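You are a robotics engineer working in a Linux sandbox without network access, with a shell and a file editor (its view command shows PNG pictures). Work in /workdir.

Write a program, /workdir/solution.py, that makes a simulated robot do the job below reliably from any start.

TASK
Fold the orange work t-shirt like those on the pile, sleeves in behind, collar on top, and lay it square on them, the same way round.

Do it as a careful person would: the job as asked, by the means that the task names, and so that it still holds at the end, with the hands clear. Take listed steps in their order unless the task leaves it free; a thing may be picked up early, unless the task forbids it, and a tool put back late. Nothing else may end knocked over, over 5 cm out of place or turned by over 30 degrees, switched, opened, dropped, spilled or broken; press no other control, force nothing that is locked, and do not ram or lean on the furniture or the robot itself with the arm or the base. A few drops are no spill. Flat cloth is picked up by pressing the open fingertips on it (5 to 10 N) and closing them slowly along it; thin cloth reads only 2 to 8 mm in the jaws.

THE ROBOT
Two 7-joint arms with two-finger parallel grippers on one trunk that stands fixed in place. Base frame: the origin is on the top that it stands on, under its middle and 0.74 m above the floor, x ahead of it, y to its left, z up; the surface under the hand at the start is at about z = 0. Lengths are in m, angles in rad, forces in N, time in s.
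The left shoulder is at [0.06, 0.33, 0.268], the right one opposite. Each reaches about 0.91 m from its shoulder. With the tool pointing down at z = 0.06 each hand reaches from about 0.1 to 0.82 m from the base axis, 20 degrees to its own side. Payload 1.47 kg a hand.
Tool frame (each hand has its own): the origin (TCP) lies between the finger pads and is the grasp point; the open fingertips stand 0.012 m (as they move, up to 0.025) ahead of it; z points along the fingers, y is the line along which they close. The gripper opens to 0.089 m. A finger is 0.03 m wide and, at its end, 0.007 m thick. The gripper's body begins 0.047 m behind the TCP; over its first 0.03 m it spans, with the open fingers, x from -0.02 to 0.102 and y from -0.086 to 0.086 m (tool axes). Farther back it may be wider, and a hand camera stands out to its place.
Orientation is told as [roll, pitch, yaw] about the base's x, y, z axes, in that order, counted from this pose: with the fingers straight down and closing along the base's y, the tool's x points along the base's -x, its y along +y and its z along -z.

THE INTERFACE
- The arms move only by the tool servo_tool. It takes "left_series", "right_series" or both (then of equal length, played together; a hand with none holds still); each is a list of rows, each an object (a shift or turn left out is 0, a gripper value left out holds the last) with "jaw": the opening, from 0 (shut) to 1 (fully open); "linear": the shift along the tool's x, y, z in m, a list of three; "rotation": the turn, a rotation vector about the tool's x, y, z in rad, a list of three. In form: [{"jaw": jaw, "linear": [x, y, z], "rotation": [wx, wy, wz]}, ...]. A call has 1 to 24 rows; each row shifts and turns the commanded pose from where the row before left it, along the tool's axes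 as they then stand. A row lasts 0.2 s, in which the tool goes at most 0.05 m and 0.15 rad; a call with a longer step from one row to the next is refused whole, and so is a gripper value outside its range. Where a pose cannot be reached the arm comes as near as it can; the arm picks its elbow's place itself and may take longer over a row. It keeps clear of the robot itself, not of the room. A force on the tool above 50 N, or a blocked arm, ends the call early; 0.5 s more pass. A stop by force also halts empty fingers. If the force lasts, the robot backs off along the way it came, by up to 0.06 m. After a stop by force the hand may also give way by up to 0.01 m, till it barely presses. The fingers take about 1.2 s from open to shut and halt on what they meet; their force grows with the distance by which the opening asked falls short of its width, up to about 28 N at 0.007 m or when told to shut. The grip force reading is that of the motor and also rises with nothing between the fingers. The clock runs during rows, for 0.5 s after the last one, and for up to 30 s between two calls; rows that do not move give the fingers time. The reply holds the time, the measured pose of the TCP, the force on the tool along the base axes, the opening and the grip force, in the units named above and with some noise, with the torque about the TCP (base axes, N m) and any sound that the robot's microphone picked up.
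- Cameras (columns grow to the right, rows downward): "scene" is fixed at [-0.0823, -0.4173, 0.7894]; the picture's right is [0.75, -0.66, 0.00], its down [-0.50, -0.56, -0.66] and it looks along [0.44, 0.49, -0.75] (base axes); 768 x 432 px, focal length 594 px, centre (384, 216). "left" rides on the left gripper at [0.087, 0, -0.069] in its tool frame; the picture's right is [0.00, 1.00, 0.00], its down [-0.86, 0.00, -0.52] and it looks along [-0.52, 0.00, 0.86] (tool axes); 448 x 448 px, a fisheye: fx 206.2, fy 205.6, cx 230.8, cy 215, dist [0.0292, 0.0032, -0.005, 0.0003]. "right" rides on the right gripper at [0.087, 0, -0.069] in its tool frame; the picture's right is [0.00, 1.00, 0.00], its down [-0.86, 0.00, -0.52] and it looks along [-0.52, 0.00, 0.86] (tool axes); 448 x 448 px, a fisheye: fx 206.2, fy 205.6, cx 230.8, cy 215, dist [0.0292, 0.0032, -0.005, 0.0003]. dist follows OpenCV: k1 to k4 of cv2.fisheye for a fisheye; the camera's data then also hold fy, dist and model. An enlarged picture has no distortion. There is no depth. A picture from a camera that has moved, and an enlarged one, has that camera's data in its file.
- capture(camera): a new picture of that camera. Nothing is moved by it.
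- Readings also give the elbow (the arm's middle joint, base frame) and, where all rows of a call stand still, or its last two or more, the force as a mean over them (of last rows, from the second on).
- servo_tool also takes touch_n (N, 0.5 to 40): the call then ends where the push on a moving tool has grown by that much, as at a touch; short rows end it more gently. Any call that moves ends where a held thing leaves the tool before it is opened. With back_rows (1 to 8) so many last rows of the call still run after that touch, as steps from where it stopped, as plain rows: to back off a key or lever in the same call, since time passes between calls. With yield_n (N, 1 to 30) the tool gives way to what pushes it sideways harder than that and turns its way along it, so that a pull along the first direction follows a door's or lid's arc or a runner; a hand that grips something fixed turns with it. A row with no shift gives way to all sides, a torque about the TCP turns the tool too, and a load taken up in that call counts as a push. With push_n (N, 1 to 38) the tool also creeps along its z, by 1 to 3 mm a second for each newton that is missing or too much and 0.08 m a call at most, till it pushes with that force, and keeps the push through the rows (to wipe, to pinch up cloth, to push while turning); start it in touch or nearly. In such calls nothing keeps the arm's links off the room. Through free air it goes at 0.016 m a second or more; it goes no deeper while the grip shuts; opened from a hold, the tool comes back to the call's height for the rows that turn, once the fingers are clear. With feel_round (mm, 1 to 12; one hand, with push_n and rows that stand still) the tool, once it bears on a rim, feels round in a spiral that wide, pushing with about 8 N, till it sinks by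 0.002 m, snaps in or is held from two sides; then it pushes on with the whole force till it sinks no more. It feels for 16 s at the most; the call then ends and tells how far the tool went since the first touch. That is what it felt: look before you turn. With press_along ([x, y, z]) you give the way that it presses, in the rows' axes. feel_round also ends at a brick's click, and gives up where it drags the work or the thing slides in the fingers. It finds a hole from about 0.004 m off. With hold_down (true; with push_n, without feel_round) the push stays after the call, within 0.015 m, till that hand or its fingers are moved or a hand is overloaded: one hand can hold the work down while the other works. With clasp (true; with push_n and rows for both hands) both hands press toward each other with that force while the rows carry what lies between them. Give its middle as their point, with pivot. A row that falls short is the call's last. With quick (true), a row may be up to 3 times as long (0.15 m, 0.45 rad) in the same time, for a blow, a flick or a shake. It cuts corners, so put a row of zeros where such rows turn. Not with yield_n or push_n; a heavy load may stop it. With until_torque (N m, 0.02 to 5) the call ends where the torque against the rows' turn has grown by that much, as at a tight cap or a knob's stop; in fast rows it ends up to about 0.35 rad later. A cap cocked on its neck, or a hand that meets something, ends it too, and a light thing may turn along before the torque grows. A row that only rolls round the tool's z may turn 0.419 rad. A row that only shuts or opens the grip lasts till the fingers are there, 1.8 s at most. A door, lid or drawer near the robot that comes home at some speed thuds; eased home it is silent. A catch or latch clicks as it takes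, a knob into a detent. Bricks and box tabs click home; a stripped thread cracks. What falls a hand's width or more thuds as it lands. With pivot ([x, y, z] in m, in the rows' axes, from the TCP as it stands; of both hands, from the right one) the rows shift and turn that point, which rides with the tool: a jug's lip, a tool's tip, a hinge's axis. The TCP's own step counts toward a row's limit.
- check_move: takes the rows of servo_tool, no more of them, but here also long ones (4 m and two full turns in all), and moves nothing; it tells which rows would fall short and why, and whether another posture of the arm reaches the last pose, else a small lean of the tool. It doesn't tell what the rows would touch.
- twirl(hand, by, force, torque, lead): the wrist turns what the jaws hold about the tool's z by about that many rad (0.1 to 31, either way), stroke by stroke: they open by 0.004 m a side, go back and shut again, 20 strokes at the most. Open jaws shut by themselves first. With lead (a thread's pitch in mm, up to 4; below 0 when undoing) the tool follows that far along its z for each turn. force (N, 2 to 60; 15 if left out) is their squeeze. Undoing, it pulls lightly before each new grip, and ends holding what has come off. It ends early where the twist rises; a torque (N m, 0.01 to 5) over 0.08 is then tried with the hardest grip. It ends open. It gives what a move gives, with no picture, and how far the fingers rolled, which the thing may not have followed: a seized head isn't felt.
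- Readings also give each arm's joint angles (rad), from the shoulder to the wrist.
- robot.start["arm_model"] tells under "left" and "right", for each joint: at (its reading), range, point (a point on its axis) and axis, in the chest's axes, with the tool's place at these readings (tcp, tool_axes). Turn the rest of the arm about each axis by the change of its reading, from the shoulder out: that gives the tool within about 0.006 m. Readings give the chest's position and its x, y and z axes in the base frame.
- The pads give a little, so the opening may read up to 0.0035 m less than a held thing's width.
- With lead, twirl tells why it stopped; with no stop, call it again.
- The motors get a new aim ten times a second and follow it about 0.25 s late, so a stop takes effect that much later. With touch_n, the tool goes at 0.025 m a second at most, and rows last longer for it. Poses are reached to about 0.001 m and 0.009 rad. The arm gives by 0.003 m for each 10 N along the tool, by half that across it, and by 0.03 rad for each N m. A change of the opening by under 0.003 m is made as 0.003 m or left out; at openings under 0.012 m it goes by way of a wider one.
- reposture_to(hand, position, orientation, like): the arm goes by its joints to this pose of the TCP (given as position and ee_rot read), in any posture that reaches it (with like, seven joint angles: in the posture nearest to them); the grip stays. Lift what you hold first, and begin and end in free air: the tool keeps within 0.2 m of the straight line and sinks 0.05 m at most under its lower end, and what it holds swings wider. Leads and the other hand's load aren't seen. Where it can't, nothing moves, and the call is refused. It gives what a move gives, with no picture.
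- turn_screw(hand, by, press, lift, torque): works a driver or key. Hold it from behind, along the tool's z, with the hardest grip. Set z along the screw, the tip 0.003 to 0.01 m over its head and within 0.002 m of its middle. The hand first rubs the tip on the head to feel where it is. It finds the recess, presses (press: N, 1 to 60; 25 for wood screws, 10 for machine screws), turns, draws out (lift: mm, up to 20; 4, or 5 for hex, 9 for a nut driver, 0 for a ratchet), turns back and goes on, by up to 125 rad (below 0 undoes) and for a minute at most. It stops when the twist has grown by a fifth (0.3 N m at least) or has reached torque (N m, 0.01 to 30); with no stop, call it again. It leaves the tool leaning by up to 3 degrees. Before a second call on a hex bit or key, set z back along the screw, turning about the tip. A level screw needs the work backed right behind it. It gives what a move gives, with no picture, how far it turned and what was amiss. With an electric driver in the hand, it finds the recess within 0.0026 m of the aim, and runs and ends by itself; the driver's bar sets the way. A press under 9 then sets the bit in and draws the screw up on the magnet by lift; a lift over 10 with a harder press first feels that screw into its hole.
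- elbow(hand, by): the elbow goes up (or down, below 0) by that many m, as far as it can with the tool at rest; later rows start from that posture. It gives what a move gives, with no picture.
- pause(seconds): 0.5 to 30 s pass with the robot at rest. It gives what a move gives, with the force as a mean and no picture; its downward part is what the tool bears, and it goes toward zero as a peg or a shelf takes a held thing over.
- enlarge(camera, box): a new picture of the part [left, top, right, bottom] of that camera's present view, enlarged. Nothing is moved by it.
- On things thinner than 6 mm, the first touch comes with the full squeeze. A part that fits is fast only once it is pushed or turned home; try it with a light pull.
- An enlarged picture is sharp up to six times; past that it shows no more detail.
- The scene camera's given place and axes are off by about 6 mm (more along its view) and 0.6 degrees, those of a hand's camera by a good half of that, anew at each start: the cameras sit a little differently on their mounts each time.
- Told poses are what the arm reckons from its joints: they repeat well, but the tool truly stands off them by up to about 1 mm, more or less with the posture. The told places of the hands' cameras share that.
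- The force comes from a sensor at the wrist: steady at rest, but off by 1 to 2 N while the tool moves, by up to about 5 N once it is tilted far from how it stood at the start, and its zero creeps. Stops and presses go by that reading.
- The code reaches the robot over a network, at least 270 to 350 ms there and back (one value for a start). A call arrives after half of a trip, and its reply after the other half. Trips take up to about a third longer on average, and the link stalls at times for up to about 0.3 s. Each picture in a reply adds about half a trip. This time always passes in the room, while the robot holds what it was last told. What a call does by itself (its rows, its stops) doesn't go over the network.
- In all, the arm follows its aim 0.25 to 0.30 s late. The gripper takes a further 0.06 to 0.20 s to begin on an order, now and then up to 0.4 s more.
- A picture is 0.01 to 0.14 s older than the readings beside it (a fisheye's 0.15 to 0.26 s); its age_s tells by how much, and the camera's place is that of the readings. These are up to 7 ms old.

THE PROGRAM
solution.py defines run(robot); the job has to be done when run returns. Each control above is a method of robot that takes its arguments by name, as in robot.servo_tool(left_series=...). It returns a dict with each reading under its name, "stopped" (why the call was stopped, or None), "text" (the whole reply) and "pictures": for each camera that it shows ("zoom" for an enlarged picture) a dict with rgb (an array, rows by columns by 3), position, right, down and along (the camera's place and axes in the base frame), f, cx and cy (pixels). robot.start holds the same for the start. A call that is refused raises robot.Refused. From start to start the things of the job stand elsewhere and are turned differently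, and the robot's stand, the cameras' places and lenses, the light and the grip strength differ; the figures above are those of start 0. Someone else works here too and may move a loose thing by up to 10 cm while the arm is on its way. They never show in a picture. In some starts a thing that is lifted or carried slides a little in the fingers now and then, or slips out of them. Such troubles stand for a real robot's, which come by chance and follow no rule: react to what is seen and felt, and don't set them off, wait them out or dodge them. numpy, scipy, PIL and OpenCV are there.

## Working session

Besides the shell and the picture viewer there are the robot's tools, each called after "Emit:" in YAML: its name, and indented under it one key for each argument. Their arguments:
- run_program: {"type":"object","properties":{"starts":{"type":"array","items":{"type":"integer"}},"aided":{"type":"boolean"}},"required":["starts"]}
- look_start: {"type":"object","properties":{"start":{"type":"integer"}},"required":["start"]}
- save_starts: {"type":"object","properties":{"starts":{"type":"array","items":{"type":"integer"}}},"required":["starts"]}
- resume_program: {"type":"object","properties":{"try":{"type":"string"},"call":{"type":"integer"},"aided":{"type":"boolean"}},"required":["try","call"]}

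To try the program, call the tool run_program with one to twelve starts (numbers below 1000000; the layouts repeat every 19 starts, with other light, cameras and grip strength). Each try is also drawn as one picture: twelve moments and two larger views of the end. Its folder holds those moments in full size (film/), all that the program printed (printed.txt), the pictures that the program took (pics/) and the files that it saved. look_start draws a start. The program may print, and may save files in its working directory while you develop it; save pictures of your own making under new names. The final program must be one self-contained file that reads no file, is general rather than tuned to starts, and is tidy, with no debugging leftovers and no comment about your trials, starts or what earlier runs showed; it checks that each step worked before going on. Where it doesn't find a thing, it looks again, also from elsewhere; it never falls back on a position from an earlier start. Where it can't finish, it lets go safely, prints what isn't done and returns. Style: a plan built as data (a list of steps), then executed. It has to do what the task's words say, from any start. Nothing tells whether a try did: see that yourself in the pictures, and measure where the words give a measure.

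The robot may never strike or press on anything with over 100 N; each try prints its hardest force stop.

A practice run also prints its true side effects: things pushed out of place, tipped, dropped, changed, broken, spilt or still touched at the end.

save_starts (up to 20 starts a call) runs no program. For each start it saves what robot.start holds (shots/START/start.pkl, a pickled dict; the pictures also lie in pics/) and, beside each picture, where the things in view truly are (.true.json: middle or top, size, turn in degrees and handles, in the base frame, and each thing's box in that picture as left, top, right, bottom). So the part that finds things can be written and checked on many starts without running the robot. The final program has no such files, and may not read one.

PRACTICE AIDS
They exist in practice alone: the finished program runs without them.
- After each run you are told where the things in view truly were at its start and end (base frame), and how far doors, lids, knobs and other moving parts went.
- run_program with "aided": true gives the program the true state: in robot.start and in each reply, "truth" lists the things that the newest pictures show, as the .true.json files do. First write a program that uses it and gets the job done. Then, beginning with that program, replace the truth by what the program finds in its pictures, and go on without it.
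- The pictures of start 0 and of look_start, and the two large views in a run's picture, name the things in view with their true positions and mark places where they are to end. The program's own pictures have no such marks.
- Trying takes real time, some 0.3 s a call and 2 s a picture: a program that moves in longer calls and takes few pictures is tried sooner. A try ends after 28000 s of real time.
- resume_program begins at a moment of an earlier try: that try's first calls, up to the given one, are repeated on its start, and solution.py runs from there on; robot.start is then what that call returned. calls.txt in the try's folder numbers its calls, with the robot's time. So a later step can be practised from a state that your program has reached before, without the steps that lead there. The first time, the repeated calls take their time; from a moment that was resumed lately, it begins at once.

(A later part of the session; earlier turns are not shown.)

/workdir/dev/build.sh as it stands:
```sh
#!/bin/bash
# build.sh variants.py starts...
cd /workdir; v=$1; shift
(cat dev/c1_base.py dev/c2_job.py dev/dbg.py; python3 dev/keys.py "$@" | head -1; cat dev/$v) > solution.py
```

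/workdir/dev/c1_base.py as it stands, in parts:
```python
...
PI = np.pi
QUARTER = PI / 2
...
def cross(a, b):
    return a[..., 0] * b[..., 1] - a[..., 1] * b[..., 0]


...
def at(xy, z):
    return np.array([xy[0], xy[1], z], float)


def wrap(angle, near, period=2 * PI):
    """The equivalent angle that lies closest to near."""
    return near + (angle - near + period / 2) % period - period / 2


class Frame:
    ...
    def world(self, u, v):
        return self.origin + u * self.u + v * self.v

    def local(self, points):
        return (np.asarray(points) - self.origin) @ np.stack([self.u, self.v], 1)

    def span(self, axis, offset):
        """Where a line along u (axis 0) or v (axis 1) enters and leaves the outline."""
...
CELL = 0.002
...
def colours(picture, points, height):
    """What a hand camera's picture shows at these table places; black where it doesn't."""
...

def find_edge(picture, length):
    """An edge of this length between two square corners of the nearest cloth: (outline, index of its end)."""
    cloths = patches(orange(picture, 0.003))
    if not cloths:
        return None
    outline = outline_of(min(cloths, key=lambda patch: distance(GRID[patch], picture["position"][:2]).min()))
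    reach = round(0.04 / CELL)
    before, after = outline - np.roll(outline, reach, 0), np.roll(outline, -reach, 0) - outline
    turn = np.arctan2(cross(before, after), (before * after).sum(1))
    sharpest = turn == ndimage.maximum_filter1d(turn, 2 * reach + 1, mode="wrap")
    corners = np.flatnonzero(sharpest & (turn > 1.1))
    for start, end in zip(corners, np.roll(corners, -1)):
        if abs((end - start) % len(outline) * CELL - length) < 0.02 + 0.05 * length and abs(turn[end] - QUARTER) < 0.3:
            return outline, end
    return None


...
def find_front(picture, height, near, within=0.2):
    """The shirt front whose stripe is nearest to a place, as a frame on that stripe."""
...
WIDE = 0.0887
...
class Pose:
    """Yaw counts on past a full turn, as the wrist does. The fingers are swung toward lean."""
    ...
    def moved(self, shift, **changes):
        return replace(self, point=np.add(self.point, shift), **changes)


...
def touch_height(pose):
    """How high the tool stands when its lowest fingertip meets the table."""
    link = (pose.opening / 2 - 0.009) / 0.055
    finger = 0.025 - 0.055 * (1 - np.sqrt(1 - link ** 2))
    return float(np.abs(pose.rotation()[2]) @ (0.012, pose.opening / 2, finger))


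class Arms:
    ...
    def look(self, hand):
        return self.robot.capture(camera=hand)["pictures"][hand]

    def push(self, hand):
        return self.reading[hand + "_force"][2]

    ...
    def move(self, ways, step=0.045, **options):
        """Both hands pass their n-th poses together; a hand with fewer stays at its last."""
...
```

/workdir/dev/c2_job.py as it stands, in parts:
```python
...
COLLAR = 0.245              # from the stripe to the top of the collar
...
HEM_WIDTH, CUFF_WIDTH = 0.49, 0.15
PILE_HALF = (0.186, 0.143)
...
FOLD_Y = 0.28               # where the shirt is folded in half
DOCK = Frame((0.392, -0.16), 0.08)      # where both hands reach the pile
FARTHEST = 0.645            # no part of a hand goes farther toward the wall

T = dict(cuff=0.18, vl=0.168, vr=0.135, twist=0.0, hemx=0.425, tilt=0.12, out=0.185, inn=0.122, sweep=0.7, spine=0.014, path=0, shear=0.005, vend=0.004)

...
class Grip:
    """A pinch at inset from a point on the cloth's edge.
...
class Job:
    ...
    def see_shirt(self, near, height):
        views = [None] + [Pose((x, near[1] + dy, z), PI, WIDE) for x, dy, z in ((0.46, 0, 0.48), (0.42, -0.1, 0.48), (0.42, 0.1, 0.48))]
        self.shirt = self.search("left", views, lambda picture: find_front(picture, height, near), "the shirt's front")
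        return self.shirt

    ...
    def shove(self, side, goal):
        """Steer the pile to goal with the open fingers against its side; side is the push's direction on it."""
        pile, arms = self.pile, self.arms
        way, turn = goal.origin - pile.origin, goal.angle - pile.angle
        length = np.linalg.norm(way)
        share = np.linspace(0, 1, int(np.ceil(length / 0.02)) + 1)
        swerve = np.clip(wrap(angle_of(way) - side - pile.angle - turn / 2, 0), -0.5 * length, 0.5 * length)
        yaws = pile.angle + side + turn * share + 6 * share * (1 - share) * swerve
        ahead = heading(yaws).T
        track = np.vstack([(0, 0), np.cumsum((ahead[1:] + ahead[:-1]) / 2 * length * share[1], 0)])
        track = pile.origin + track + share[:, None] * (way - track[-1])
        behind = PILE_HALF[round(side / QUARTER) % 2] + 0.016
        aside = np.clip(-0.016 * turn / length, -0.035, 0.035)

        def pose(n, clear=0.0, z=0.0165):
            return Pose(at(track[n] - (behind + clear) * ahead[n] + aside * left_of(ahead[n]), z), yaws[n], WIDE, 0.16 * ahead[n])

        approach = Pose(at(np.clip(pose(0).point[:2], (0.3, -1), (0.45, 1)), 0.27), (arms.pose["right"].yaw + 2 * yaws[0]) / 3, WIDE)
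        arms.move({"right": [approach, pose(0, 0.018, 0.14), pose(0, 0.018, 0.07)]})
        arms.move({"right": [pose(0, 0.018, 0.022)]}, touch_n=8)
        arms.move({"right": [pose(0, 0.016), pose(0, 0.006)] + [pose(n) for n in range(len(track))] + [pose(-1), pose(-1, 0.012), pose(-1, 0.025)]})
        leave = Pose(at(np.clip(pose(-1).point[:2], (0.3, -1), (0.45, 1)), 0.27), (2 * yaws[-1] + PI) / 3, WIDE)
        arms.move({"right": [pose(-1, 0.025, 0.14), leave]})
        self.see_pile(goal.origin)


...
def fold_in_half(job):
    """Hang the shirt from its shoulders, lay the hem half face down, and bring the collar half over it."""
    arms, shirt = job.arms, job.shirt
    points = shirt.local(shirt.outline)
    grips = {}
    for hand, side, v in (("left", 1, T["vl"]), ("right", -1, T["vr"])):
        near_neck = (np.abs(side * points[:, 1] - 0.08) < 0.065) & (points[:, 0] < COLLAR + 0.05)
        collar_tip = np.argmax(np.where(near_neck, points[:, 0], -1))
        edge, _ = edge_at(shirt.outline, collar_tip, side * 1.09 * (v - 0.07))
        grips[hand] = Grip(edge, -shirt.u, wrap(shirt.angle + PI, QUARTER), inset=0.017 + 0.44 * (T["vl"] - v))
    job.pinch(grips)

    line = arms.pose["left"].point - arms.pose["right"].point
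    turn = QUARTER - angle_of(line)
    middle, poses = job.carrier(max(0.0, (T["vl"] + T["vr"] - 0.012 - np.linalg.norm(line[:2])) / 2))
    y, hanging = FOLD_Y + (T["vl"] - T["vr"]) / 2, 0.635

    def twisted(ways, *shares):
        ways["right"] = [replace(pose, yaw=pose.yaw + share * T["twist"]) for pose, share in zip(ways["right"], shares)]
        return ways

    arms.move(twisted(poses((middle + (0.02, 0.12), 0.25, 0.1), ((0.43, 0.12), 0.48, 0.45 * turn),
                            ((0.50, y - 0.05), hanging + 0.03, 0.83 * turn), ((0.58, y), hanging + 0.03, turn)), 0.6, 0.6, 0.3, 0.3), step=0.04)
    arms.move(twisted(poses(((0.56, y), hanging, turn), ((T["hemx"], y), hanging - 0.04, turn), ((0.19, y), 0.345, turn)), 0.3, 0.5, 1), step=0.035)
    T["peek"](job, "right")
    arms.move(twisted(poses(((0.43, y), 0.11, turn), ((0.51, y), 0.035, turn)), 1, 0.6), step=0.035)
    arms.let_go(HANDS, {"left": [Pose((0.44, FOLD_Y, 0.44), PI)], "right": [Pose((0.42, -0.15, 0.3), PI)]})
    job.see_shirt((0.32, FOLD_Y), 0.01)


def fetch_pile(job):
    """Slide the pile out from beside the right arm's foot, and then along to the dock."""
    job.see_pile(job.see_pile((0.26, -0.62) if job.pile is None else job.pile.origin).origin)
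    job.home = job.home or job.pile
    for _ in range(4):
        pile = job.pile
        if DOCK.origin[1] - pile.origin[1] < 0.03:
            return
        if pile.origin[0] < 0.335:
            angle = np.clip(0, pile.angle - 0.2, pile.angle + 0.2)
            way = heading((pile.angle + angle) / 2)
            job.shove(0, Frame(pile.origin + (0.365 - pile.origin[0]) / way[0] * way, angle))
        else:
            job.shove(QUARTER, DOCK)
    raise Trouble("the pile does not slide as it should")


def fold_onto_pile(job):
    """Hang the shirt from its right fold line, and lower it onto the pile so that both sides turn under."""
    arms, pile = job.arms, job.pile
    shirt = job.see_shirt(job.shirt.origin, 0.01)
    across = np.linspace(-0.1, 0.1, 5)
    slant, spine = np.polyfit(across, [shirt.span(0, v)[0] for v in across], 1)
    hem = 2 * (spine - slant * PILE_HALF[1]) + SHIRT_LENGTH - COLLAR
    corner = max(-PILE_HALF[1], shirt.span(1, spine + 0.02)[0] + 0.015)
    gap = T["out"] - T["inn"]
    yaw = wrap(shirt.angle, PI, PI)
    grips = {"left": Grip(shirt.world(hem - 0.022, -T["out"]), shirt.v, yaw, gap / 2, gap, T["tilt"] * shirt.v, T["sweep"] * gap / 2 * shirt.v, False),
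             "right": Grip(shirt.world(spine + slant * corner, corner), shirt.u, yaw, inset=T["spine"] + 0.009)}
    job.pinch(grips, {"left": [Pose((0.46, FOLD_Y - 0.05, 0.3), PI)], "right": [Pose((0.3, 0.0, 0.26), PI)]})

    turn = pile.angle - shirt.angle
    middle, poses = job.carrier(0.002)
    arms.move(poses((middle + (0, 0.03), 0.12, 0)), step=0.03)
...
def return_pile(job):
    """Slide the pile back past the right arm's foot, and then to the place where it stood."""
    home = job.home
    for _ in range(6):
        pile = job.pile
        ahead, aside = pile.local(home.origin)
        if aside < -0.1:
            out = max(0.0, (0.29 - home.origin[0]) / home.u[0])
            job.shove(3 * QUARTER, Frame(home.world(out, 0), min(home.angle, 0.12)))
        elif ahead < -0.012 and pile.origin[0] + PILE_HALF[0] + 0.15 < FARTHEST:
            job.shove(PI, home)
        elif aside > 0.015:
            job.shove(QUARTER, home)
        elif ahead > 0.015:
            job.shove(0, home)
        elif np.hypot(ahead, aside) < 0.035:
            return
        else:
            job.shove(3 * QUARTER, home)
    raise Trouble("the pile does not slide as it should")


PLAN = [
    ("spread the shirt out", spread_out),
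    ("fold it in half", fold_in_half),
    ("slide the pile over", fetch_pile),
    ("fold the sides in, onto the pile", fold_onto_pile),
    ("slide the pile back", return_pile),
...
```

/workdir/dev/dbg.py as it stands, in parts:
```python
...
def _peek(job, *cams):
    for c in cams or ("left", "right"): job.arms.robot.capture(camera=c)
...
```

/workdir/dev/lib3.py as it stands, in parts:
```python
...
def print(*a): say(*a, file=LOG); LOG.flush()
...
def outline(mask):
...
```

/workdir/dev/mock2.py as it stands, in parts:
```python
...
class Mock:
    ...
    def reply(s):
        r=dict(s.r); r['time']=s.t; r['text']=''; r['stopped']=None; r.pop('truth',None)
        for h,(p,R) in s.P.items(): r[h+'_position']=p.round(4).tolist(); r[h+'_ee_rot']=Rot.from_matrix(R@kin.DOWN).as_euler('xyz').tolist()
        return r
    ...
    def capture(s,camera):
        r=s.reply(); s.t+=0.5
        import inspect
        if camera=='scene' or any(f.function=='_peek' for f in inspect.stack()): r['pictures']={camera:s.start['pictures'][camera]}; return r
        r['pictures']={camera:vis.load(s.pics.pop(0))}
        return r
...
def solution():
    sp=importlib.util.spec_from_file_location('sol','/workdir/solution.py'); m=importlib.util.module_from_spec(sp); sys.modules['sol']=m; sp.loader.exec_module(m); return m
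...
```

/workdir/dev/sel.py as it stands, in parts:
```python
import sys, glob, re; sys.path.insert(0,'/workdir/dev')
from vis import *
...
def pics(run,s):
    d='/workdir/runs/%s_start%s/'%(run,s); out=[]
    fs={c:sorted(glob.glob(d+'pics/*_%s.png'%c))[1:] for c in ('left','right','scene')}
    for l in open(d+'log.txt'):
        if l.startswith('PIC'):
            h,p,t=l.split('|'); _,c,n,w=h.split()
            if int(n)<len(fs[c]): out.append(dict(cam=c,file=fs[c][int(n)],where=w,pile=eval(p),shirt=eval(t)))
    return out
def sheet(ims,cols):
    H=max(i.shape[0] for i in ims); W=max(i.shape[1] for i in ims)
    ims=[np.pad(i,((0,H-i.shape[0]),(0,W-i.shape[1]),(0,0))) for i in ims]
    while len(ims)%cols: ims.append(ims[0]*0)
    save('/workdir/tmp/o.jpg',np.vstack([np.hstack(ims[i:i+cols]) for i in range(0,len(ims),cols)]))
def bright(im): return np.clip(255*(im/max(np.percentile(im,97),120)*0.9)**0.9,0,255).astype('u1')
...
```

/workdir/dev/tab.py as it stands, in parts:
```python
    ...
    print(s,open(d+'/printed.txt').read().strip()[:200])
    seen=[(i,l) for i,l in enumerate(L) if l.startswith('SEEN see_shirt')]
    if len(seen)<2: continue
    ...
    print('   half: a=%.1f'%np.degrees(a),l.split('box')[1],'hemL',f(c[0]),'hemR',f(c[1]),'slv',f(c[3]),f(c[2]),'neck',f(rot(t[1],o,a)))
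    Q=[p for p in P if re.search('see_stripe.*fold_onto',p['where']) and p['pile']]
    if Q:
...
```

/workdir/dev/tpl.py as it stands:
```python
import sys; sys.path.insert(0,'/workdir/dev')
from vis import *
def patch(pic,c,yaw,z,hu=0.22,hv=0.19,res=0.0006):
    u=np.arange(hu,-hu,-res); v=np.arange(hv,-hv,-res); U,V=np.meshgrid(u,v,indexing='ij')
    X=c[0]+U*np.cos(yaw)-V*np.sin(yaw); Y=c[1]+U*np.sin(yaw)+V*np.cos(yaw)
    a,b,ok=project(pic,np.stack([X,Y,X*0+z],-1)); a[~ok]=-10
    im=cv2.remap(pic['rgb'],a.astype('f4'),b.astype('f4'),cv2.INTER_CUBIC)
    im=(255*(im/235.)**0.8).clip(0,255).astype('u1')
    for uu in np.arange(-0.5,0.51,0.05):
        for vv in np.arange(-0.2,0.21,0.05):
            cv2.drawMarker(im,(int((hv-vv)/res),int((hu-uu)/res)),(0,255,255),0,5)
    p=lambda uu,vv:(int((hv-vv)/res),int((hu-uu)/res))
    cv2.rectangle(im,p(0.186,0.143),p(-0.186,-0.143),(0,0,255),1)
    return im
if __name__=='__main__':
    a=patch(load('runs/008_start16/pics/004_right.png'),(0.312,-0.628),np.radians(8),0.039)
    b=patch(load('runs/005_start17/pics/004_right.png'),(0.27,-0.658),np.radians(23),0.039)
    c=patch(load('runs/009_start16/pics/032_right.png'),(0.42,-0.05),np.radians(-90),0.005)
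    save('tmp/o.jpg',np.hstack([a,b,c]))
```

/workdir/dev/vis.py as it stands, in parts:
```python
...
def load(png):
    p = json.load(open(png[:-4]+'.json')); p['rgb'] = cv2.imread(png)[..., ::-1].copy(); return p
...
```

View /workdir/tmp/o.jpg

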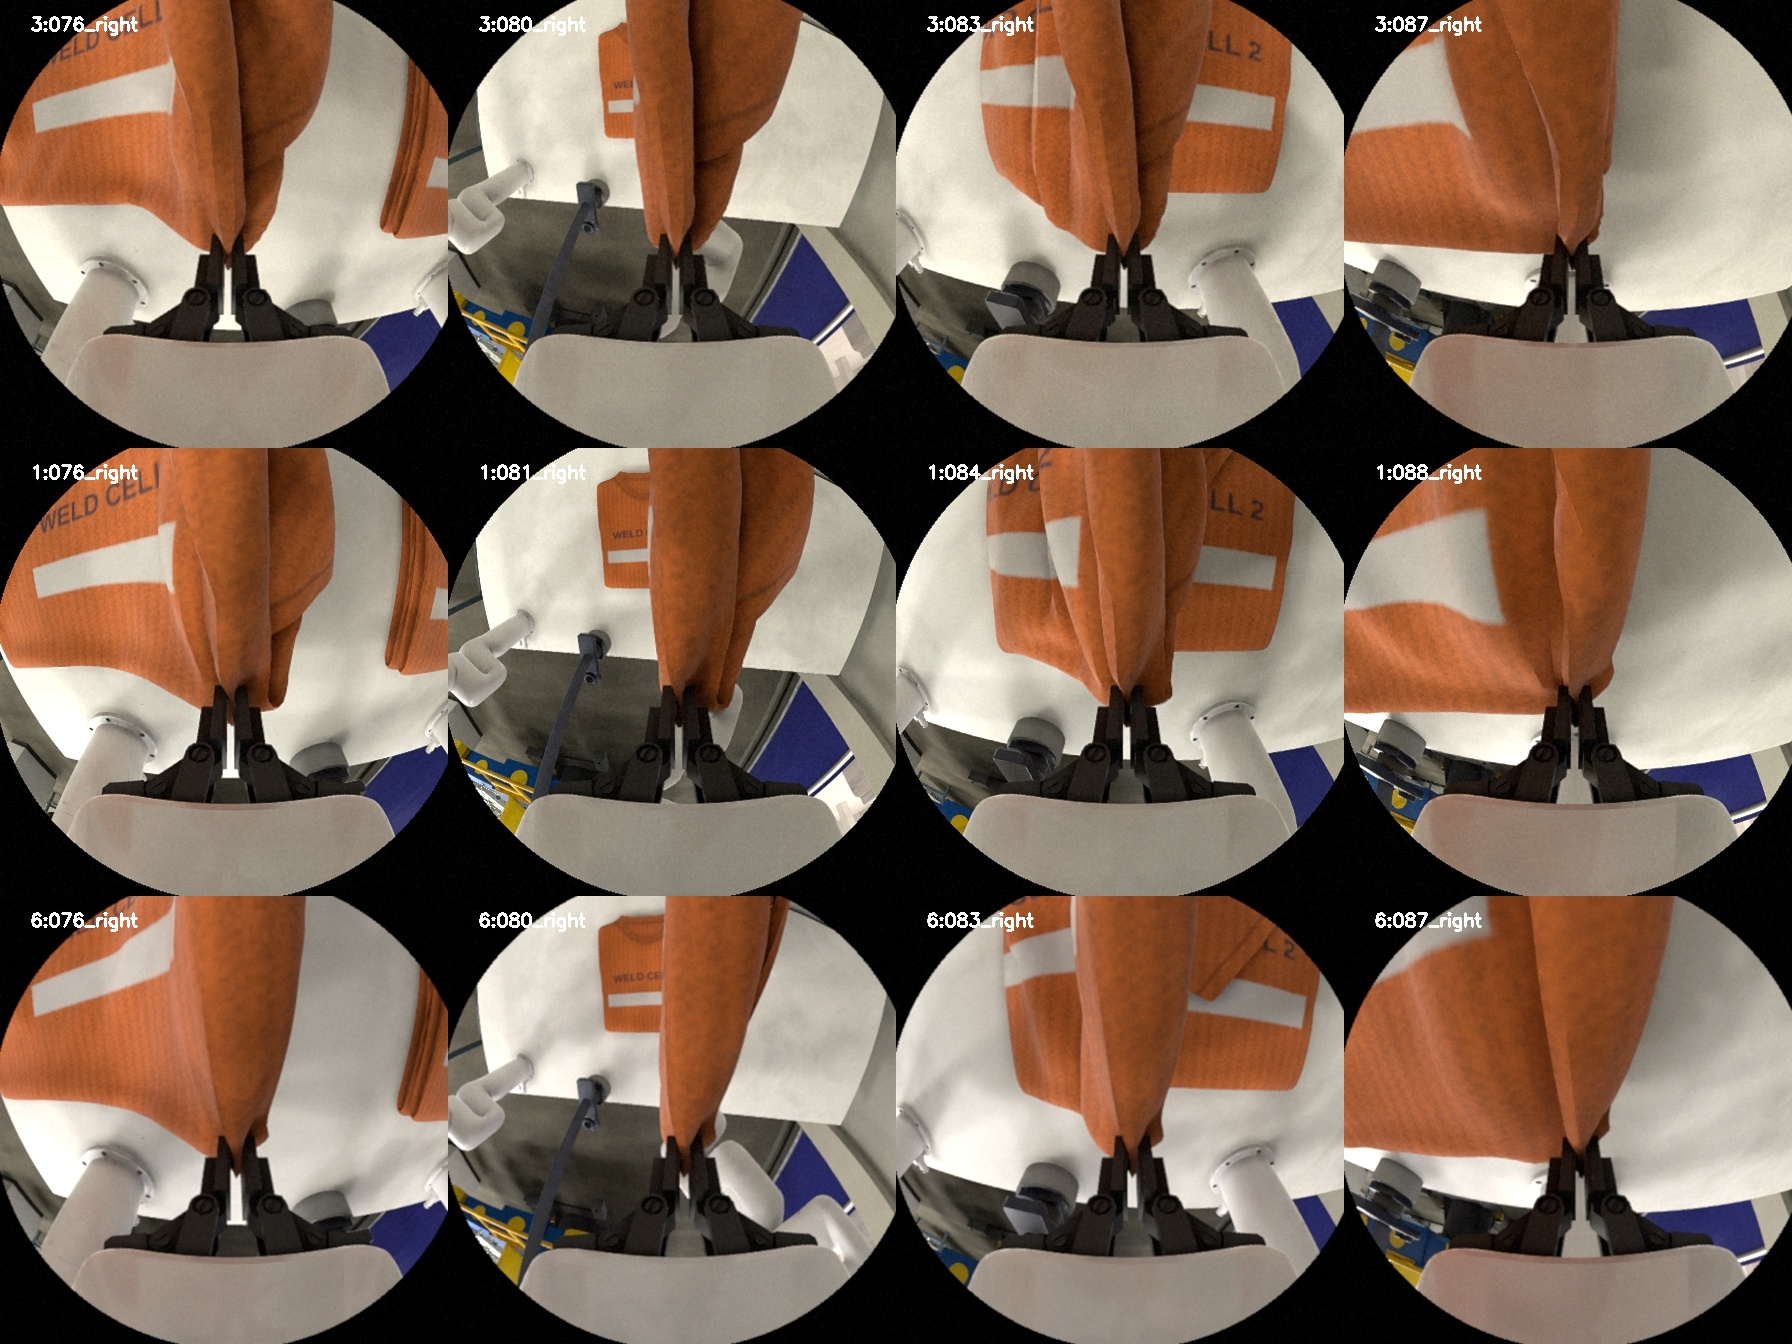

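```bash
cd /workdir && for s in 0 1 2 3 6 7 9 12 14 15 17 18; do echo -n "$s: "; grep 'SEEN see_pile' runs/016_start$s/log.txt | sed 's/SEEN see_pile//; s/deg.*//' | tail -n +2 | tr '\n' '|'; echo; done; grep -A1 'return_pile' runs/016_start18/log.txt | cut -c1-150 | tail -16; cat dev/kin.py
```

```text
0:  [0.265, -0.587] -15.9 | [0.369, -0.593] -1.1 | [0.384, -0.159] 7.0 | [0.29, -0.589] -15.0 | [0.268, -0.589] -16.1 |
1:  [0.261, -0.681] -4.7 | [0.37, -0.682] 1.5 | [0.392, -0.161] 5.5 | [0.283, -0.682] -5.1 | [0.263, -0.68] -5.0 |
2:  [0.212, -0.623] -5.4 | [0.369, -0.621] 1.8 | [0.392, -0.158] 5.8 | [0.289, -0.626] -9.4 | [0.213, -0.617] -6.8 |
3:  [0.209, -0.582] -4.5 | [0.371, -0.581] 2.3 | [0.387, -0.161] 6.2 | [0.292, -0.584] -3.7 | [0.212, -0.588] -2.8 |
6:  [0.21, -0.674] 16.4 | [0.363, -0.633] 9.2 | [0.389, -0.161] 6.5 | [0.299, -0.646] 7.5 | [0.209, -0.678] 16.8 |
7:  [0.233, -0.591] 8.1 | [0.369, -0.59] -1.8 | [0.388, -0.159] 6.8 | [0.309, -0.572] 8.5 |
9:  [0.264, -0.693] 5.8 | [0.366, -0.685] 0.4 | [0.387, -0.164] 6.1 | [0.295, -0.691] 5.7 | [0.267, -0.694] 6.4 |
12:  [0.284, -0.666] -8.2 | [0.369, -0.667] 0.8 | [0.391, -0.164] 6.1 | [0.285, -0.666] -7.6 |
14:  [0.246, -0.621] 5.4 | [0.369, -0.604] 3.6 | [0.389, -0.164] 7.0 | [0.305, -0.616] 6.0 | [0.246, -0.62] 5.6 |
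15:  [0.262, -0.649] 4.4 | [0.363, -0.642] 0.6 | [0.391, -0.16] 6.3 | [0.298, -0.64] 4.8 | [0.263, -0.649] 4.3 |
17:  [0.267, -0.66] 22.7 | [0.361, -0.632] 12.8 | [0.391, -0.166] 6.1 | [0.305, -0.647] 7.4 | [0.261, -0.654] 18.7 |
18:  [0.206, -0.593] -2.1 | [0.368, -0.589] 2.5 | [0.39, -0.16] 6.2 | [0.292, -0.593] -2.2 | [0.206, -0.594] -1.9 |
    r [0.3771, 0.0159, 0.0236] F [-0.2, -0.2, -0.1] M [0.04, -0.03, 0.03] w 0.0888 0.0 q [2.0, 1.02, -1.25, 2.06, 1.0, 1.08, -1.46]
== shove:455/return_pile:590 t=178.3 real 2093 
    r [0.3976, -0.2385, 0.0183] F [1.3, 0.7, 0.5] M [0.02, -0.06, 0.1] w 0.0888 0.0 q [1.84, 0.94, -1.4, 2.52, 1.1, 0.95, -1.7]
== shove:455/return_pile:590 t=181.9 real 2183 
    r [0.302, -0.413, 0.0183] F [-0.1, -0.1, 0.0] M [0.02, -0.04, 0.03] w 0.0888 0.1 q [1.76, 0.79, -1.58, 2.93, 1.23, 0.68, -2.52]
== shove:457/return_pile:590 t=184.2 real 2186 
    r [0.3005, -0.4376, 0.2717] F [-0.2, -0.2, 0.1] M [0.02, -0.03, 0.01] w 0.0888 0.0 q [1.7, 1.06, -2.48, 2.5, 0.57, 1.59, -2.09]
--
== shove:453/return_pile:592 t=190.4 real 2195 
    r [0.512, -0.6019, 0.0708] F [-0.1, 0.0, 0.0] M [0.0, -0.03, 0.02] w 0.0888 0.1 q [0.42, 0.95, -1.19, 1.78, 0.83, 1.23, -1.0]
== shove:454/return_pile:592 t=193.3 real 2199 
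    r [0.512, -0.6016, 0.0233] F [-0.2, 0.0, 0.0] M [0.0, -0.03, 0.02] w 0.0888 0.1 q [0.39, 1.02, -1.12, 1.79, 0.9, 1.15, -1.03]
== shove:455/return_pile:592 t=196.4 real 2237 
    r [0.4335, -0.6011, 0.0177] F [-0.2, 0.0, 0.0] M [-0.01, -0.04, 0.02] w 0.0888 0.0 q [0.5, 0.93, -1.18, 2.08, 0.93, 1.04, -1.17]
== shove:457/return_pile:592 t=198.4 real 2240 
    r [0.408, -0.5998, 0.271] F [-0.3, -0.1, -0.2] M [0.01, -0.05, 0.01] w 0.0888 0.2 q [0.92, 0.67, -1.9, 2.01, 0.64, 1.41, -1.15]
import numpy as np, pickle
from scipy.spatial.transform import Rotation as Rot
from scipy.optimize import least_squares
DOWN = np.diag([-1.0, 1.0, -1.0])
def rot(roll=0.0, pitch=0.0, yaw=0.0):
    return Rot.from_euler("xyz", [roll, pitch, yaw]).as_matrix() @ DOWN
S = pickle.load(open('/workdir/shots/1/start.pkl','rb'))
def rod(a, t):
    K = np.array([[0,-a[2],a[1]],[a[2],0,-a[0]],[-a[1],a[0],0]])
    return np.eye(3) + np.sin(t)*K + (1-np.cos(t))*K@K
class Arm:
    def __init__(s, h, start=S):
        m = start['arm_model'][h]; c = np.array(start['chest position'])
        s.at = np.array(m['at']); s.rng = np.array(m['range']); s.pt = np.array(m['point'])+c; s.ax = np.array(m['axis']); s.ax/=np.linalg.norm(s.ax,axis=1)[:,None]
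        s.tcp = np.array(m['tcp'])+c; s.R = Rot.from_matrix(np.array(m['tool_axes'])).as_matrix()
    def fk(s, q):
        R, t = np.eye(3), np.zeros(3); pts=[]; axs=[]
        for i in range(7):
            pts.append(R@s.pt[i]+t); axs.append(R@s.ax[i])
            Q = rod(s.ax[i], q[i]-s.at[i]); t = t + R@(s.pt[i]-Q@s.pt[i]); R = R@Q
        return R@s.tcp+t, R@s.R, np.array(pts), np.array(axs)
    def ik(s, p, R, q0, it=100):
        q = np.array(q0, float)
        for _ in range(it):
            P, Q, pts, axs = s.fk(q)
            e = np.r_[p-P, 0.3*Rot.from_matrix(R@Q.T).as_rotvec()]
            if np.linalg.norm(e) < 3e-4: break
            J = np.vstack([np.cross(axs, P-pts).T, 0.3*axs.T])
            dq = J.T@np.linalg.solve(J@J.T+4e-4*np.eye(6), e)
            dq *= min(1, 0.3/np.abs(dq).max())
            q = np.clip(q+dq, s.rng[:,0], s.rng[:,1])
        return q, np.linalg.norm(e)
if __name__ == '__main__':
    np.set_printoptions(precision=3, suppress=True, linewidth=200)
    for h in ('left','right'):
        a = Arm(h); print(h, a.fk(np.zeros(7))); print(a.fk(a.at)[:2], S['arm_model'][h]['tool_axes'])
```

```bash
cd /workdir && cat > dev/half.py <<'E'
import sys,re; sys.path.insert(0,'/workdir/dev')
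from sel import *
import importlib.util
exec(open('/workdir/dev/c1_base.py').read()); COLLAR=0.245
def halves(run,starts,idx=1):
    for s in starts:
        P=[p for p in pics(run,s) if p['cam']=='left' and 'see_shirt' in p['where']]
        if len(P)<=idx: continue
        p=P[idx]; pic=load(p['file']); yield s,p,pic,find_front(pic,0.01,(0.32,0.28))
if __name__=='__main__':
    run=sys.argv[1]; ims=[]
    for s,p,pic,f in halves(run,sys.argv[3:],int(sys.argv[2])):
        u=np.arange(0.28,-0.15,-0.0008); v=np.arange(-0.02,-0.29,-0.0008); U,V=np.meshgrid(u,v,indexing='ij')
        im=np.ascontiguousarray(bright(colours(pic,f.world(U[...,None],V[...,None]),0.01)))
        px=lambda q:(int((-0.02-q[1])/0.0008),int((0.28-q[0])/0.0008))
        for a in np.arange(-0.1,0.26,0.05):
            for b in np.arange(-0.25,0,0.05): cv2.drawMarker(im,px((a,b)),(0,255,255),0,5)
        for q in f.local(f.outline)[::3]: cv2.circle(im,px(q),1,(0,0,255),-1)
        for c in p['shirt'][0][0][1:3]: cv2.circle(im,px(f.local(c[:2])),5,(0,255,0),1)
        cv2.putText(im,s,(10,25),0,0.7,(255,255,255),2); ims.append(im)
    sheet(ims,6)
E
python3 dev/half.py 016 1 3 18 1 2 9 7 14 0 17 12 6 15
```

```text
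(no output)
```

View /workdir/tmp/o.jpg

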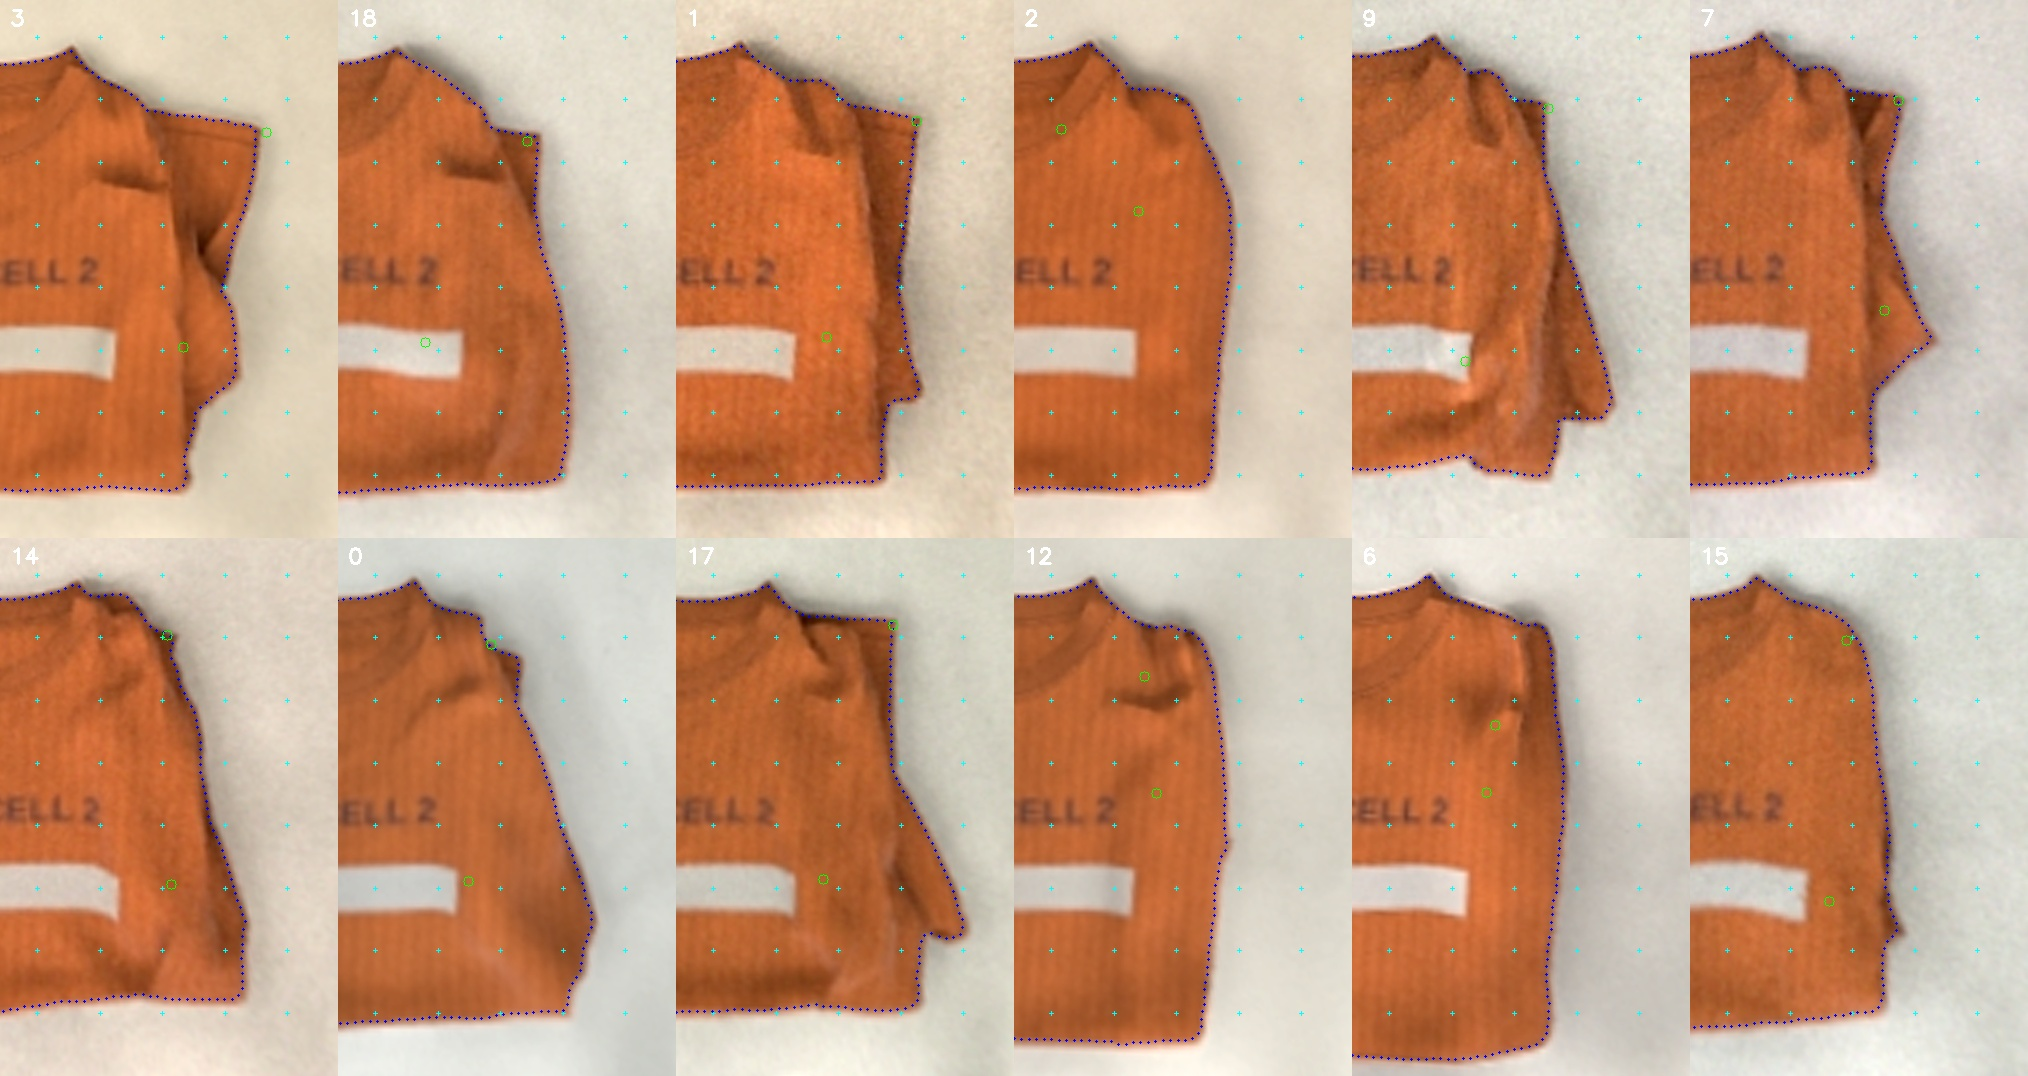

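```bash
cd /workdir && cp dev/c1_base.py tmp/c1_016.py && cp dev/c2_job.py tmp/c2_016.py && python3 - <<'E'
import re
s=open('dev/c1_base.py').read()
s=s.replace('''def find_edge(picture, length):''','''def corners_of(outline, reach):
    """The outline's sharp outer corners as indices, and its turn over this reach at every point."""
    reach = round(reach / CELL)
    before, after = outline - np.roll(outline, reach, 0), np.roll(outline, -reach, 0) - outline
    turn = np.arctan2(cross(before, after), (before * after).sum(1))
    sharpest = turn == ndimage.maximum_filter1d(turn, 2 * reach + 1, mode="wrap")
    return np.flatnonzero(sharpest & (turn > 1.0)), turn


def find_edge(picture, length):''')
s=s.replace('''    reach = round(0.04 / CELL)
    before, after = outline - np.roll(outline, reach, 0), np.roll(outline, -reach, 0) - outline
    turn = np.arctan2(cross(before, after), (before * after).sum(1))
    sharpest = turn == ndimage.maximum_filter1d(turn, 2 * reach + 1, mode="wrap")
    corners = np.flatnonzero(sharpest & (turn > 1.1))
    for start, end''','''    corners, turn = corners_of(outline, 0.04)
    corners = corners[turn[corners] > 1.1]
    for start, end''')
open('dev/c1_base.py','w').write(s)

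s=open('dev/c2_job.py').read()
s=s.replace('''T = dict(cuff=0.18, vl=0.168, vr=0.135, twist=0.0, hemx=0.425, tilt=0.12, out=0.185, inn=0.122, sweep=0.7, spine=0.014, path=0, shear=0.005, vend=0.004)''',
'''T = dict(cuff=0.18, vl=0.168, vr=0.135, twist=1.4, touch=0.3, pin=True, hemx=0.425, tilt=0.12, out=0.185, inn=0.10, corner=0.125, sweep=0.7, spine=0.010, path=1, shear=0.005, vend=0.004)''')
s=s.replace('''((0.58, y), hanging + 0.03, turn)), 0.6, 0.6, 0.3, 0.3), step=0.04)''','''((0.58, y), hanging + 0.03, turn)), 0.6, 0.6, T["touch"], T["touch"]), step=0.04)''')
s=s.replace('''((0.19, y), 0.345, turn)), 0.3, 0.5, 1), step=0.035)''','''((0.19, y), 0.345, turn)), T["touch"], T["touch"] + 0.2, 1), step=0.035)''')
s=s.replace('''def fetch_pile(job):''','''def hem_corner(shirt):
    """Where the hem's right corner shows beside the shoulder of the half-folded shirt, or None."""
    points = shirt.local(shirt.outline[corners_of(shirt.outline, 0.012)[0]])
    points = points[(points[:, 0] > 0.12) & (points[:, 1] < -0.148)]
    return points[np.argmin(points[:, 1])] if len(points) else None


def smooth_hem(job):
    """Hold the hem down on the left and stroke its right corner outward, to draw out any pleat."""
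    arms, shirt = job.arms, job.shirt
    corner = hem_corner(shirt)
    if corner is None or corner[1] < -0.232:
        return
    u, v = corner + (-0.019, 0.008)
    strokes = {"right": (shirt.world(u, v), shirt.world(u, 0.008 - HEM_WIDTH / 2))}
    if T["pin"]:
        strokes["left"] = (shirt.world(0.135, 0.21),) * 2
    yaw = wrap(shirt.angle, PI, PI)
    down = {hand: Grip(start, shirt.u, yaw, 0.0, 0.0).pose(hand, 0) for hand, (start, _) in strokes.items()}
    down = {hand: pose.moved((0, 0, touch_height(pose) + 0.001)) for hand, pose in down.items()}
    arms.move({hand: [pose.moved((0, 0, z)) for z in (0.16, 0.05)] for hand, pose in down.items()})
    free = {hand: arms.push(hand) for hand in down}
    arms.move({hand: [pose.moved((0, 0, z)) for z in (0.018, 0.009, 0.004, 0)] for hand, pose in down.items()})
    T["peek"](job, "right")
    ways = {}
    for hand, (start, end) in strokes.items():
        pose = down[hand].moved((0, 0, np.clip(0.0003 * (arms.push(hand) - free[hand] - 5), -0.0015, 0.005)))
        ways[hand] = [pose] + [pose.moved(at(end - start, z)) for z in (0, 0)]
    arms.move(ways, step=0.015)
    arms.move({hand: [arms.pose[hand].moved((0, 0, z)) for z in (0.01, 0.1)] for hand in ways})
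    arms.move({"left": [Pose((0.44, FOLD_Y, 0.44), PI, WIDE)], "right": [Pose((0.42, -0.15, 0.3), PI, WIDE)]})
    job.see_shirt(shirt.origin, 0.01)


def fetch_pile(job):''')
s=s.replace('''    corner = max(-PILE_HALF[1], shirt.span(1, spine + 0.02)[0] + 0.015)
''','''    if hem_corner(shirt) is not None:
        hem = shirt.span(0, max(-T["out"], hem_corner(shirt)[1] + 0.01))[1]
    corner = max(-T["corner"], shirt.span(1, spine + 0.02)[0] + 0.015)
''')
s=s.replace('''    ("slide the pile over", fetch_pile),''','''    ("smooth the hem", smooth_hem),
    ("slide the pile over", fetch_pile),''')
s=s.replace('''        aside = np.clip(-0.016 * turn / length, -0.035, 0.035)

''','''        aside = np.clip(-0.016 * turn / length, -0.035, 0.035)
        if (track[0] - (behind + CAMERA_OUT) * ahead[0])[0] > FARTHEST:
            yaws += PI

''')
s=s.replace('''FARTHEST = 0.645            # no part of a hand goes farther toward the wall
''','''FARTHEST = 0.65             # no part of a hand goes farther toward the wall
CAMERA_OUT = 0.155          # how far a pushing hand's camera stands out behind it
''')
s=s.replace('''        elif ahead < -0.012 and pile.origin[0] + PILE_HALF[0] + 0.15 < FARTHEST:''','''        elif ahead < -0.012:''')
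open('dev/c2_job.py','w').write(s)
E
cat > dev/v17.py <<'E'
B = dict(out=0.175, inn=0.105, corner=0.13)
VARIANTS = [
 dict(),
 dict(pin=False, **B),
 dict(cuff=0.15, **B),
 dict(cuff=0.15, pin=False),
 dict(cuff=0.13),
 dict(cuff=0.13, twist=0.8, vr=0.15, **B),
 dict(twist=1.8, path=0),
 dict(twist=1.8, cuff=0.15, path=0, **B),
 dict(touch=0.6, **B),
 dict(touch=0.6, cuff=0.15, pin=False),
 dict(touch=0.0, path=0),
 dict(touch=0.0, cuff=0.15, path=0, **B),
]
E
cat >> dev/dbg.py <<'E'
def side_views(job):
    p = job.pile
    job.arms.move({"right": [Pose(at(p.world(-0.02, -0.30), 0.17), 3 * QUARTER, WIDE, (0, 0.25))]})
    job.arms.look("right")
    job.arms.move({"right": [Pose((0.38, -0.2, 0.32), PI, WIDE)]})
PLAN.insert([n for n, s in enumerate(PLAN) if s[1] is fold_onto_pile][0] + 1, ("side views", side_views))
E
python3 - <<'E'
import sys; sys.path.insert(0,'/workdir/dev')
from half import *
src=open('/workdir/dev/c2_job.py').read(); exec(src[src.index('def hem_corner'):src.index('def smooth_hem')])
for s,p,pic,f in halves('016','3 18 1 2 9 7 14 0 17 12 6 15'.split()):
    print(s, hem_corner(f), f.local(p['shirt'][0][0][1][:2]).round(3))
E
```

```text
3 [ 0.17628806 -0.22361351] [ 0.174 -0.233]
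18 [ 0.17072143 -0.1771851 ] [ 0.167 -0.172]
1 [ 0.18351299 -0.21181832] [ 0.183 -0.212]
2 None [ 0.177 -0.058]
9 [ 0.19509036 -0.17288652] [ 0.193 -0.178]
7 [ 0.19993178 -0.18623195] [ 0.2   -0.187]
14 [ 0.19927413 -0.15729389] [ 0.202 -0.154]
0 [ 0.18288283 -0.16362659] [ 0.195 -0.142]
17 [ 0.2120179  -0.19222422] [ 0.21  -0.194]
12 None [ 0.17  -0.124]
6 None [ 0.13  -0.135]
15 None [ 0.198 -0.145]
```

```bash
cd /workdir && python3 - <<'E'
s=open('dev/dbg.py').read()
s=s.replace('Pose(at(p.world(-0.02, -0.30), 0.17), 3 * QUARTER, WIDE, (0, 0.25))]','Pose((0.38, -0.4, 0.25), PI, WIDE), Pose(at(p.world(-0.03, -0.26), 0.11), PI, WIDE, (0, 0.5))]').replace('job.arms.look("right")\n','_peek(job, "right")\n').replace('[Pose((0.38, -0.2, 0.32), PI, WIDE)]','[Pose((0.38, -0.4, 0.25), PI, WIDE), Pose((0.38, -0.2, 0.32), PI, WIDE)]')
open('dev/dbg.py','w').write(s)
E
cat > dev/mock3.py <<'E'
import sys; sys.path.insert(0,'/workdir/dev')
from mock2 import *
import sel, inspect
def kind(names):
    for k in ('_peek','pinch','see_shirt','see_stripe'):
        if any(k in n for n in names): return k
    return 'other'
class M(Mock):
    def capture(s,camera):
        r=s.reply(); s.t+=0.5; k=kind([f.function for f in inspect.stack()])
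        if k=='_peek' or camera=='scene': r['pictures']={camera:s.start['pictures'][camera]}; return r
        q=s.q[camera,k]; r['pictures']={camera:vis.load(q.pop(0) if len(q)>1 else q[0])}; return r
if __name__=='__main__':
    run,n=sys.argv[1],int(sys.argv[2])
    for v in sys.argv[3:] or ['0']:
        m=M(n,[]); m.q={}
        for p in sel.pics(run,n): m.q.setdefault((p['cam'],kind([p['where']])),[]).append(p['file'])
        sol=solution(); sol.KEYS={(0,0,0,0):int(v)}
        t=time.process_time(); sol.run(m); print('calls',m.calls,'time',m.t,'cpu',time.process_time()-t); reach(m,m.start)
E
dev/build.sh v17.py 4 5 8 10 11 13 16 7 18 2 3 17 && python3 dev/mock3.py 016 18 0 4 6 8; python3 dev/mock3.py 016 17 1; tail -30 tmp/log.txt | cut -c1-200
```

```text
variant 0 {}
calls 62 time 196.30000000000004 cpu 1.610838847
  REACH (16, 'left') 1 ([0.57, -0.03, 0.25], np.float64(0.0), np.float64(0.65), np.float64(-0.6))
variant 4 {'cuff': 0.13}
calls 62 time 196.10000000000005 cpu 1.5289390269999998
  REACH (16, 'left') 1 ([0.57, -0.03, 0.25], np.float64(0.0), np.float64(0.65), np.float64(-0.6))
variant 6 {'twist': 1.8, 'path': 0}
calls 62 time 196.70000000000002 cpu 1.4975472500000002
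  REACH (16, 'left') 2 ([0.57, -0.03, 0.25], np.float64(0.0), np.float64(0.65), np.float64(-0.6))
variant 8 {'touch': 0.6, 'out': 0.175, 'inn': 0.105, 'corner': 0.13}
calls 62 time 196.50000000000003 cpu 1.4427277139999992
  REACH (16, 'left') 1 ([0.57, -0.03, 0.25], np.float64(0.0), np.float64(0.65), np.float64(-0.6))
variant 1 {'pin': False, 'out': 0.175, 'inn': 0.105, 'corner': 0.13}
calls 62 time 200.89999999999995 cpu 1.459590549
  REACH (16, 'left') 2 ([0.57, -0.03, 0.25], np.float64(0.0), np.float64(0.652), np.float64(-0.7))
  REACH (57, 'right') 2 ([0.48, -0.59, 0.22], np.float64(0.021), np.float64(0.524), np.float64(-3.1))
  REACH (59, 'right') 5 ([0.46, -0.54, 0.02], np.float64(0.017), np.float64(0.505), np.float64(-3.1))
  REACH (60, 'right') 3 ([0.46, -0.54, 0.06], np.float64(0.016), np.float64(0.505), np.float64(-3.1))
== side_views:719/<module>:19 t=163.7 real 1 
    r [0.38, -0.2, 0.32] F [0.0, 0.0, 0.0] M [0.0, 0.0, 0.0] w 0.0887 0 q [-1.18, -0.41, 0.58, 2.05, 0.22, 1.44, 2.47]
== shove:462/return_pile:635 t=167.5 real 1 
    r [0.3719, 0.0103, 0.07] F [0.0, 0.0, 0.0] M [0.0, 0.0, 0.0] w 0.0887 0 q [-1.18, -0.41, 0.58, 2.05, 0.22, 1.44, 2.47]
== shove:463/return_pile:635 t=168.8 real 1 
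    r [0.3719, 0.0103, 0.022] F [0.0, 0.0, 0.0] M [0.0, 0.0, 0.0] w 0.0887 0 q [-1.18, -0.41, 0.58, 2.05, 0.22, 1.44, 2.47]
== shove:464/return_pile:635 t=172.8 real 1 
    r [0.3765, -0.2636, 0.0165] F [0.0, 0.0, 0.0] M [0.0, 0.0, 0.0] w 0.0887 0 q [-1.18, -0.41, 0.58, 2.05, 0.22, 1.44, 2.47]
== shove:464/return_pile:635 t=176.7 real 1 
    r [0.2675, -0.4677, 0.0165] F [0.0, 0.0, 0.0] M [0.0, 0.0, 0.0] w 0.0887 0 q [-1.18, -0.41, 0.58, 2.05, 0.22, 1.44, 2.47]
== shove:466/return_pile:635 t=179.1 real 1 
    r [0.3, -0.4926, 0.27] F [0.0, 0.0, 0.0] M [0.0, 0.0, 0.0] w 0.0887 0 q [-1.18, -0.41, 0.58, 2.05, 0.22, 1.44, 2.47]
== see_stripe:394/see_pile:397 t=181.6 real 1 
    r [0.37, -0.6504, 0.44] F [0.0, 0.0, 0.0] M [0.0, 0.0, 0.0] w 0.0887 0 q [-1.18, -0.41, 0.58, 2.05, 0.22, 1.44, 2.47]
PIC right 15 see_stripe:394/see_pile:397 | [] | []
SEEN see_pile [0.305, -0.647] 7.4 deg box [-0.219, -0.175] [0.178, 0.13]
== shove:462/return_pile:637 t=185.5 real 1 
    r [0.435, -0.5982, 0.3019] F [0.0, 0.0, 0.0] M [0.0, 0.0, 0.0] w 0.0887 0 q [-1.18, -0.41, 0.58, 2.05, 0.22, 1.44, 2.47]
== shove:462/return_pile:637 t=189.0 real 1 
    r [0.5183, -0.5839, 0.07] F [0.0, 0.0, 0.0] M [0.0, 0.0, 0.0] w 0.0887 0 q [-1.18, -0.41, 0.58, 2.05, 0.22, 1.44, 2.47]
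== shove:463/return_pile:637 t=190.2 real 1 
    r [0.5183, -0.5839, 0.022] F [0.0, 0.0, 0.0] M [0.0, 0.0, 0.0] w 0.0887 0 q [-1.18, -0.41, 0.58, 2.05, 0.22, 1.44, 2.47]
== shove:464/return_pile:637 t=192.9 real 1 
    r [0.4635, -0.54, 0.0165] F [0.0, 0.0, 0.0] M [0.0, 0.0, 0.0] w 0.0887 0 q [-1.18, -0.41, 0.58, 2.05, 0.22, 1.44, 2.47]
== shove:466/return_pile:637 t=196.1 real 1 
    r [0.4404, -0.5497, 0.27] F [0.0, 0.0, 0.0] M [0.0, 0.0, 0.0] w 0.0887 0 q [-1.18, -0.41, 0.58, 2.05, 0.22, 1.44, 2.47]
== see_stripe:394/see_pile:397 t=200.4 real 1 
    r [0.3475, -0.6598, 0.44] F [0.0, 0.0, 0.0] M [0.0, 0.0, 0.0] w 0.0887 0 q [-1.18, -0.41, 0.58, 2.05, 0.22, 1.44, 2.47]
PIC right 16 see_stripe:394/see_pile:397 | [] | []
SEEN see_pile [0.261, -0.654] 18.7 deg box [-0.219, -0.178] [0.18, 0.128]
```

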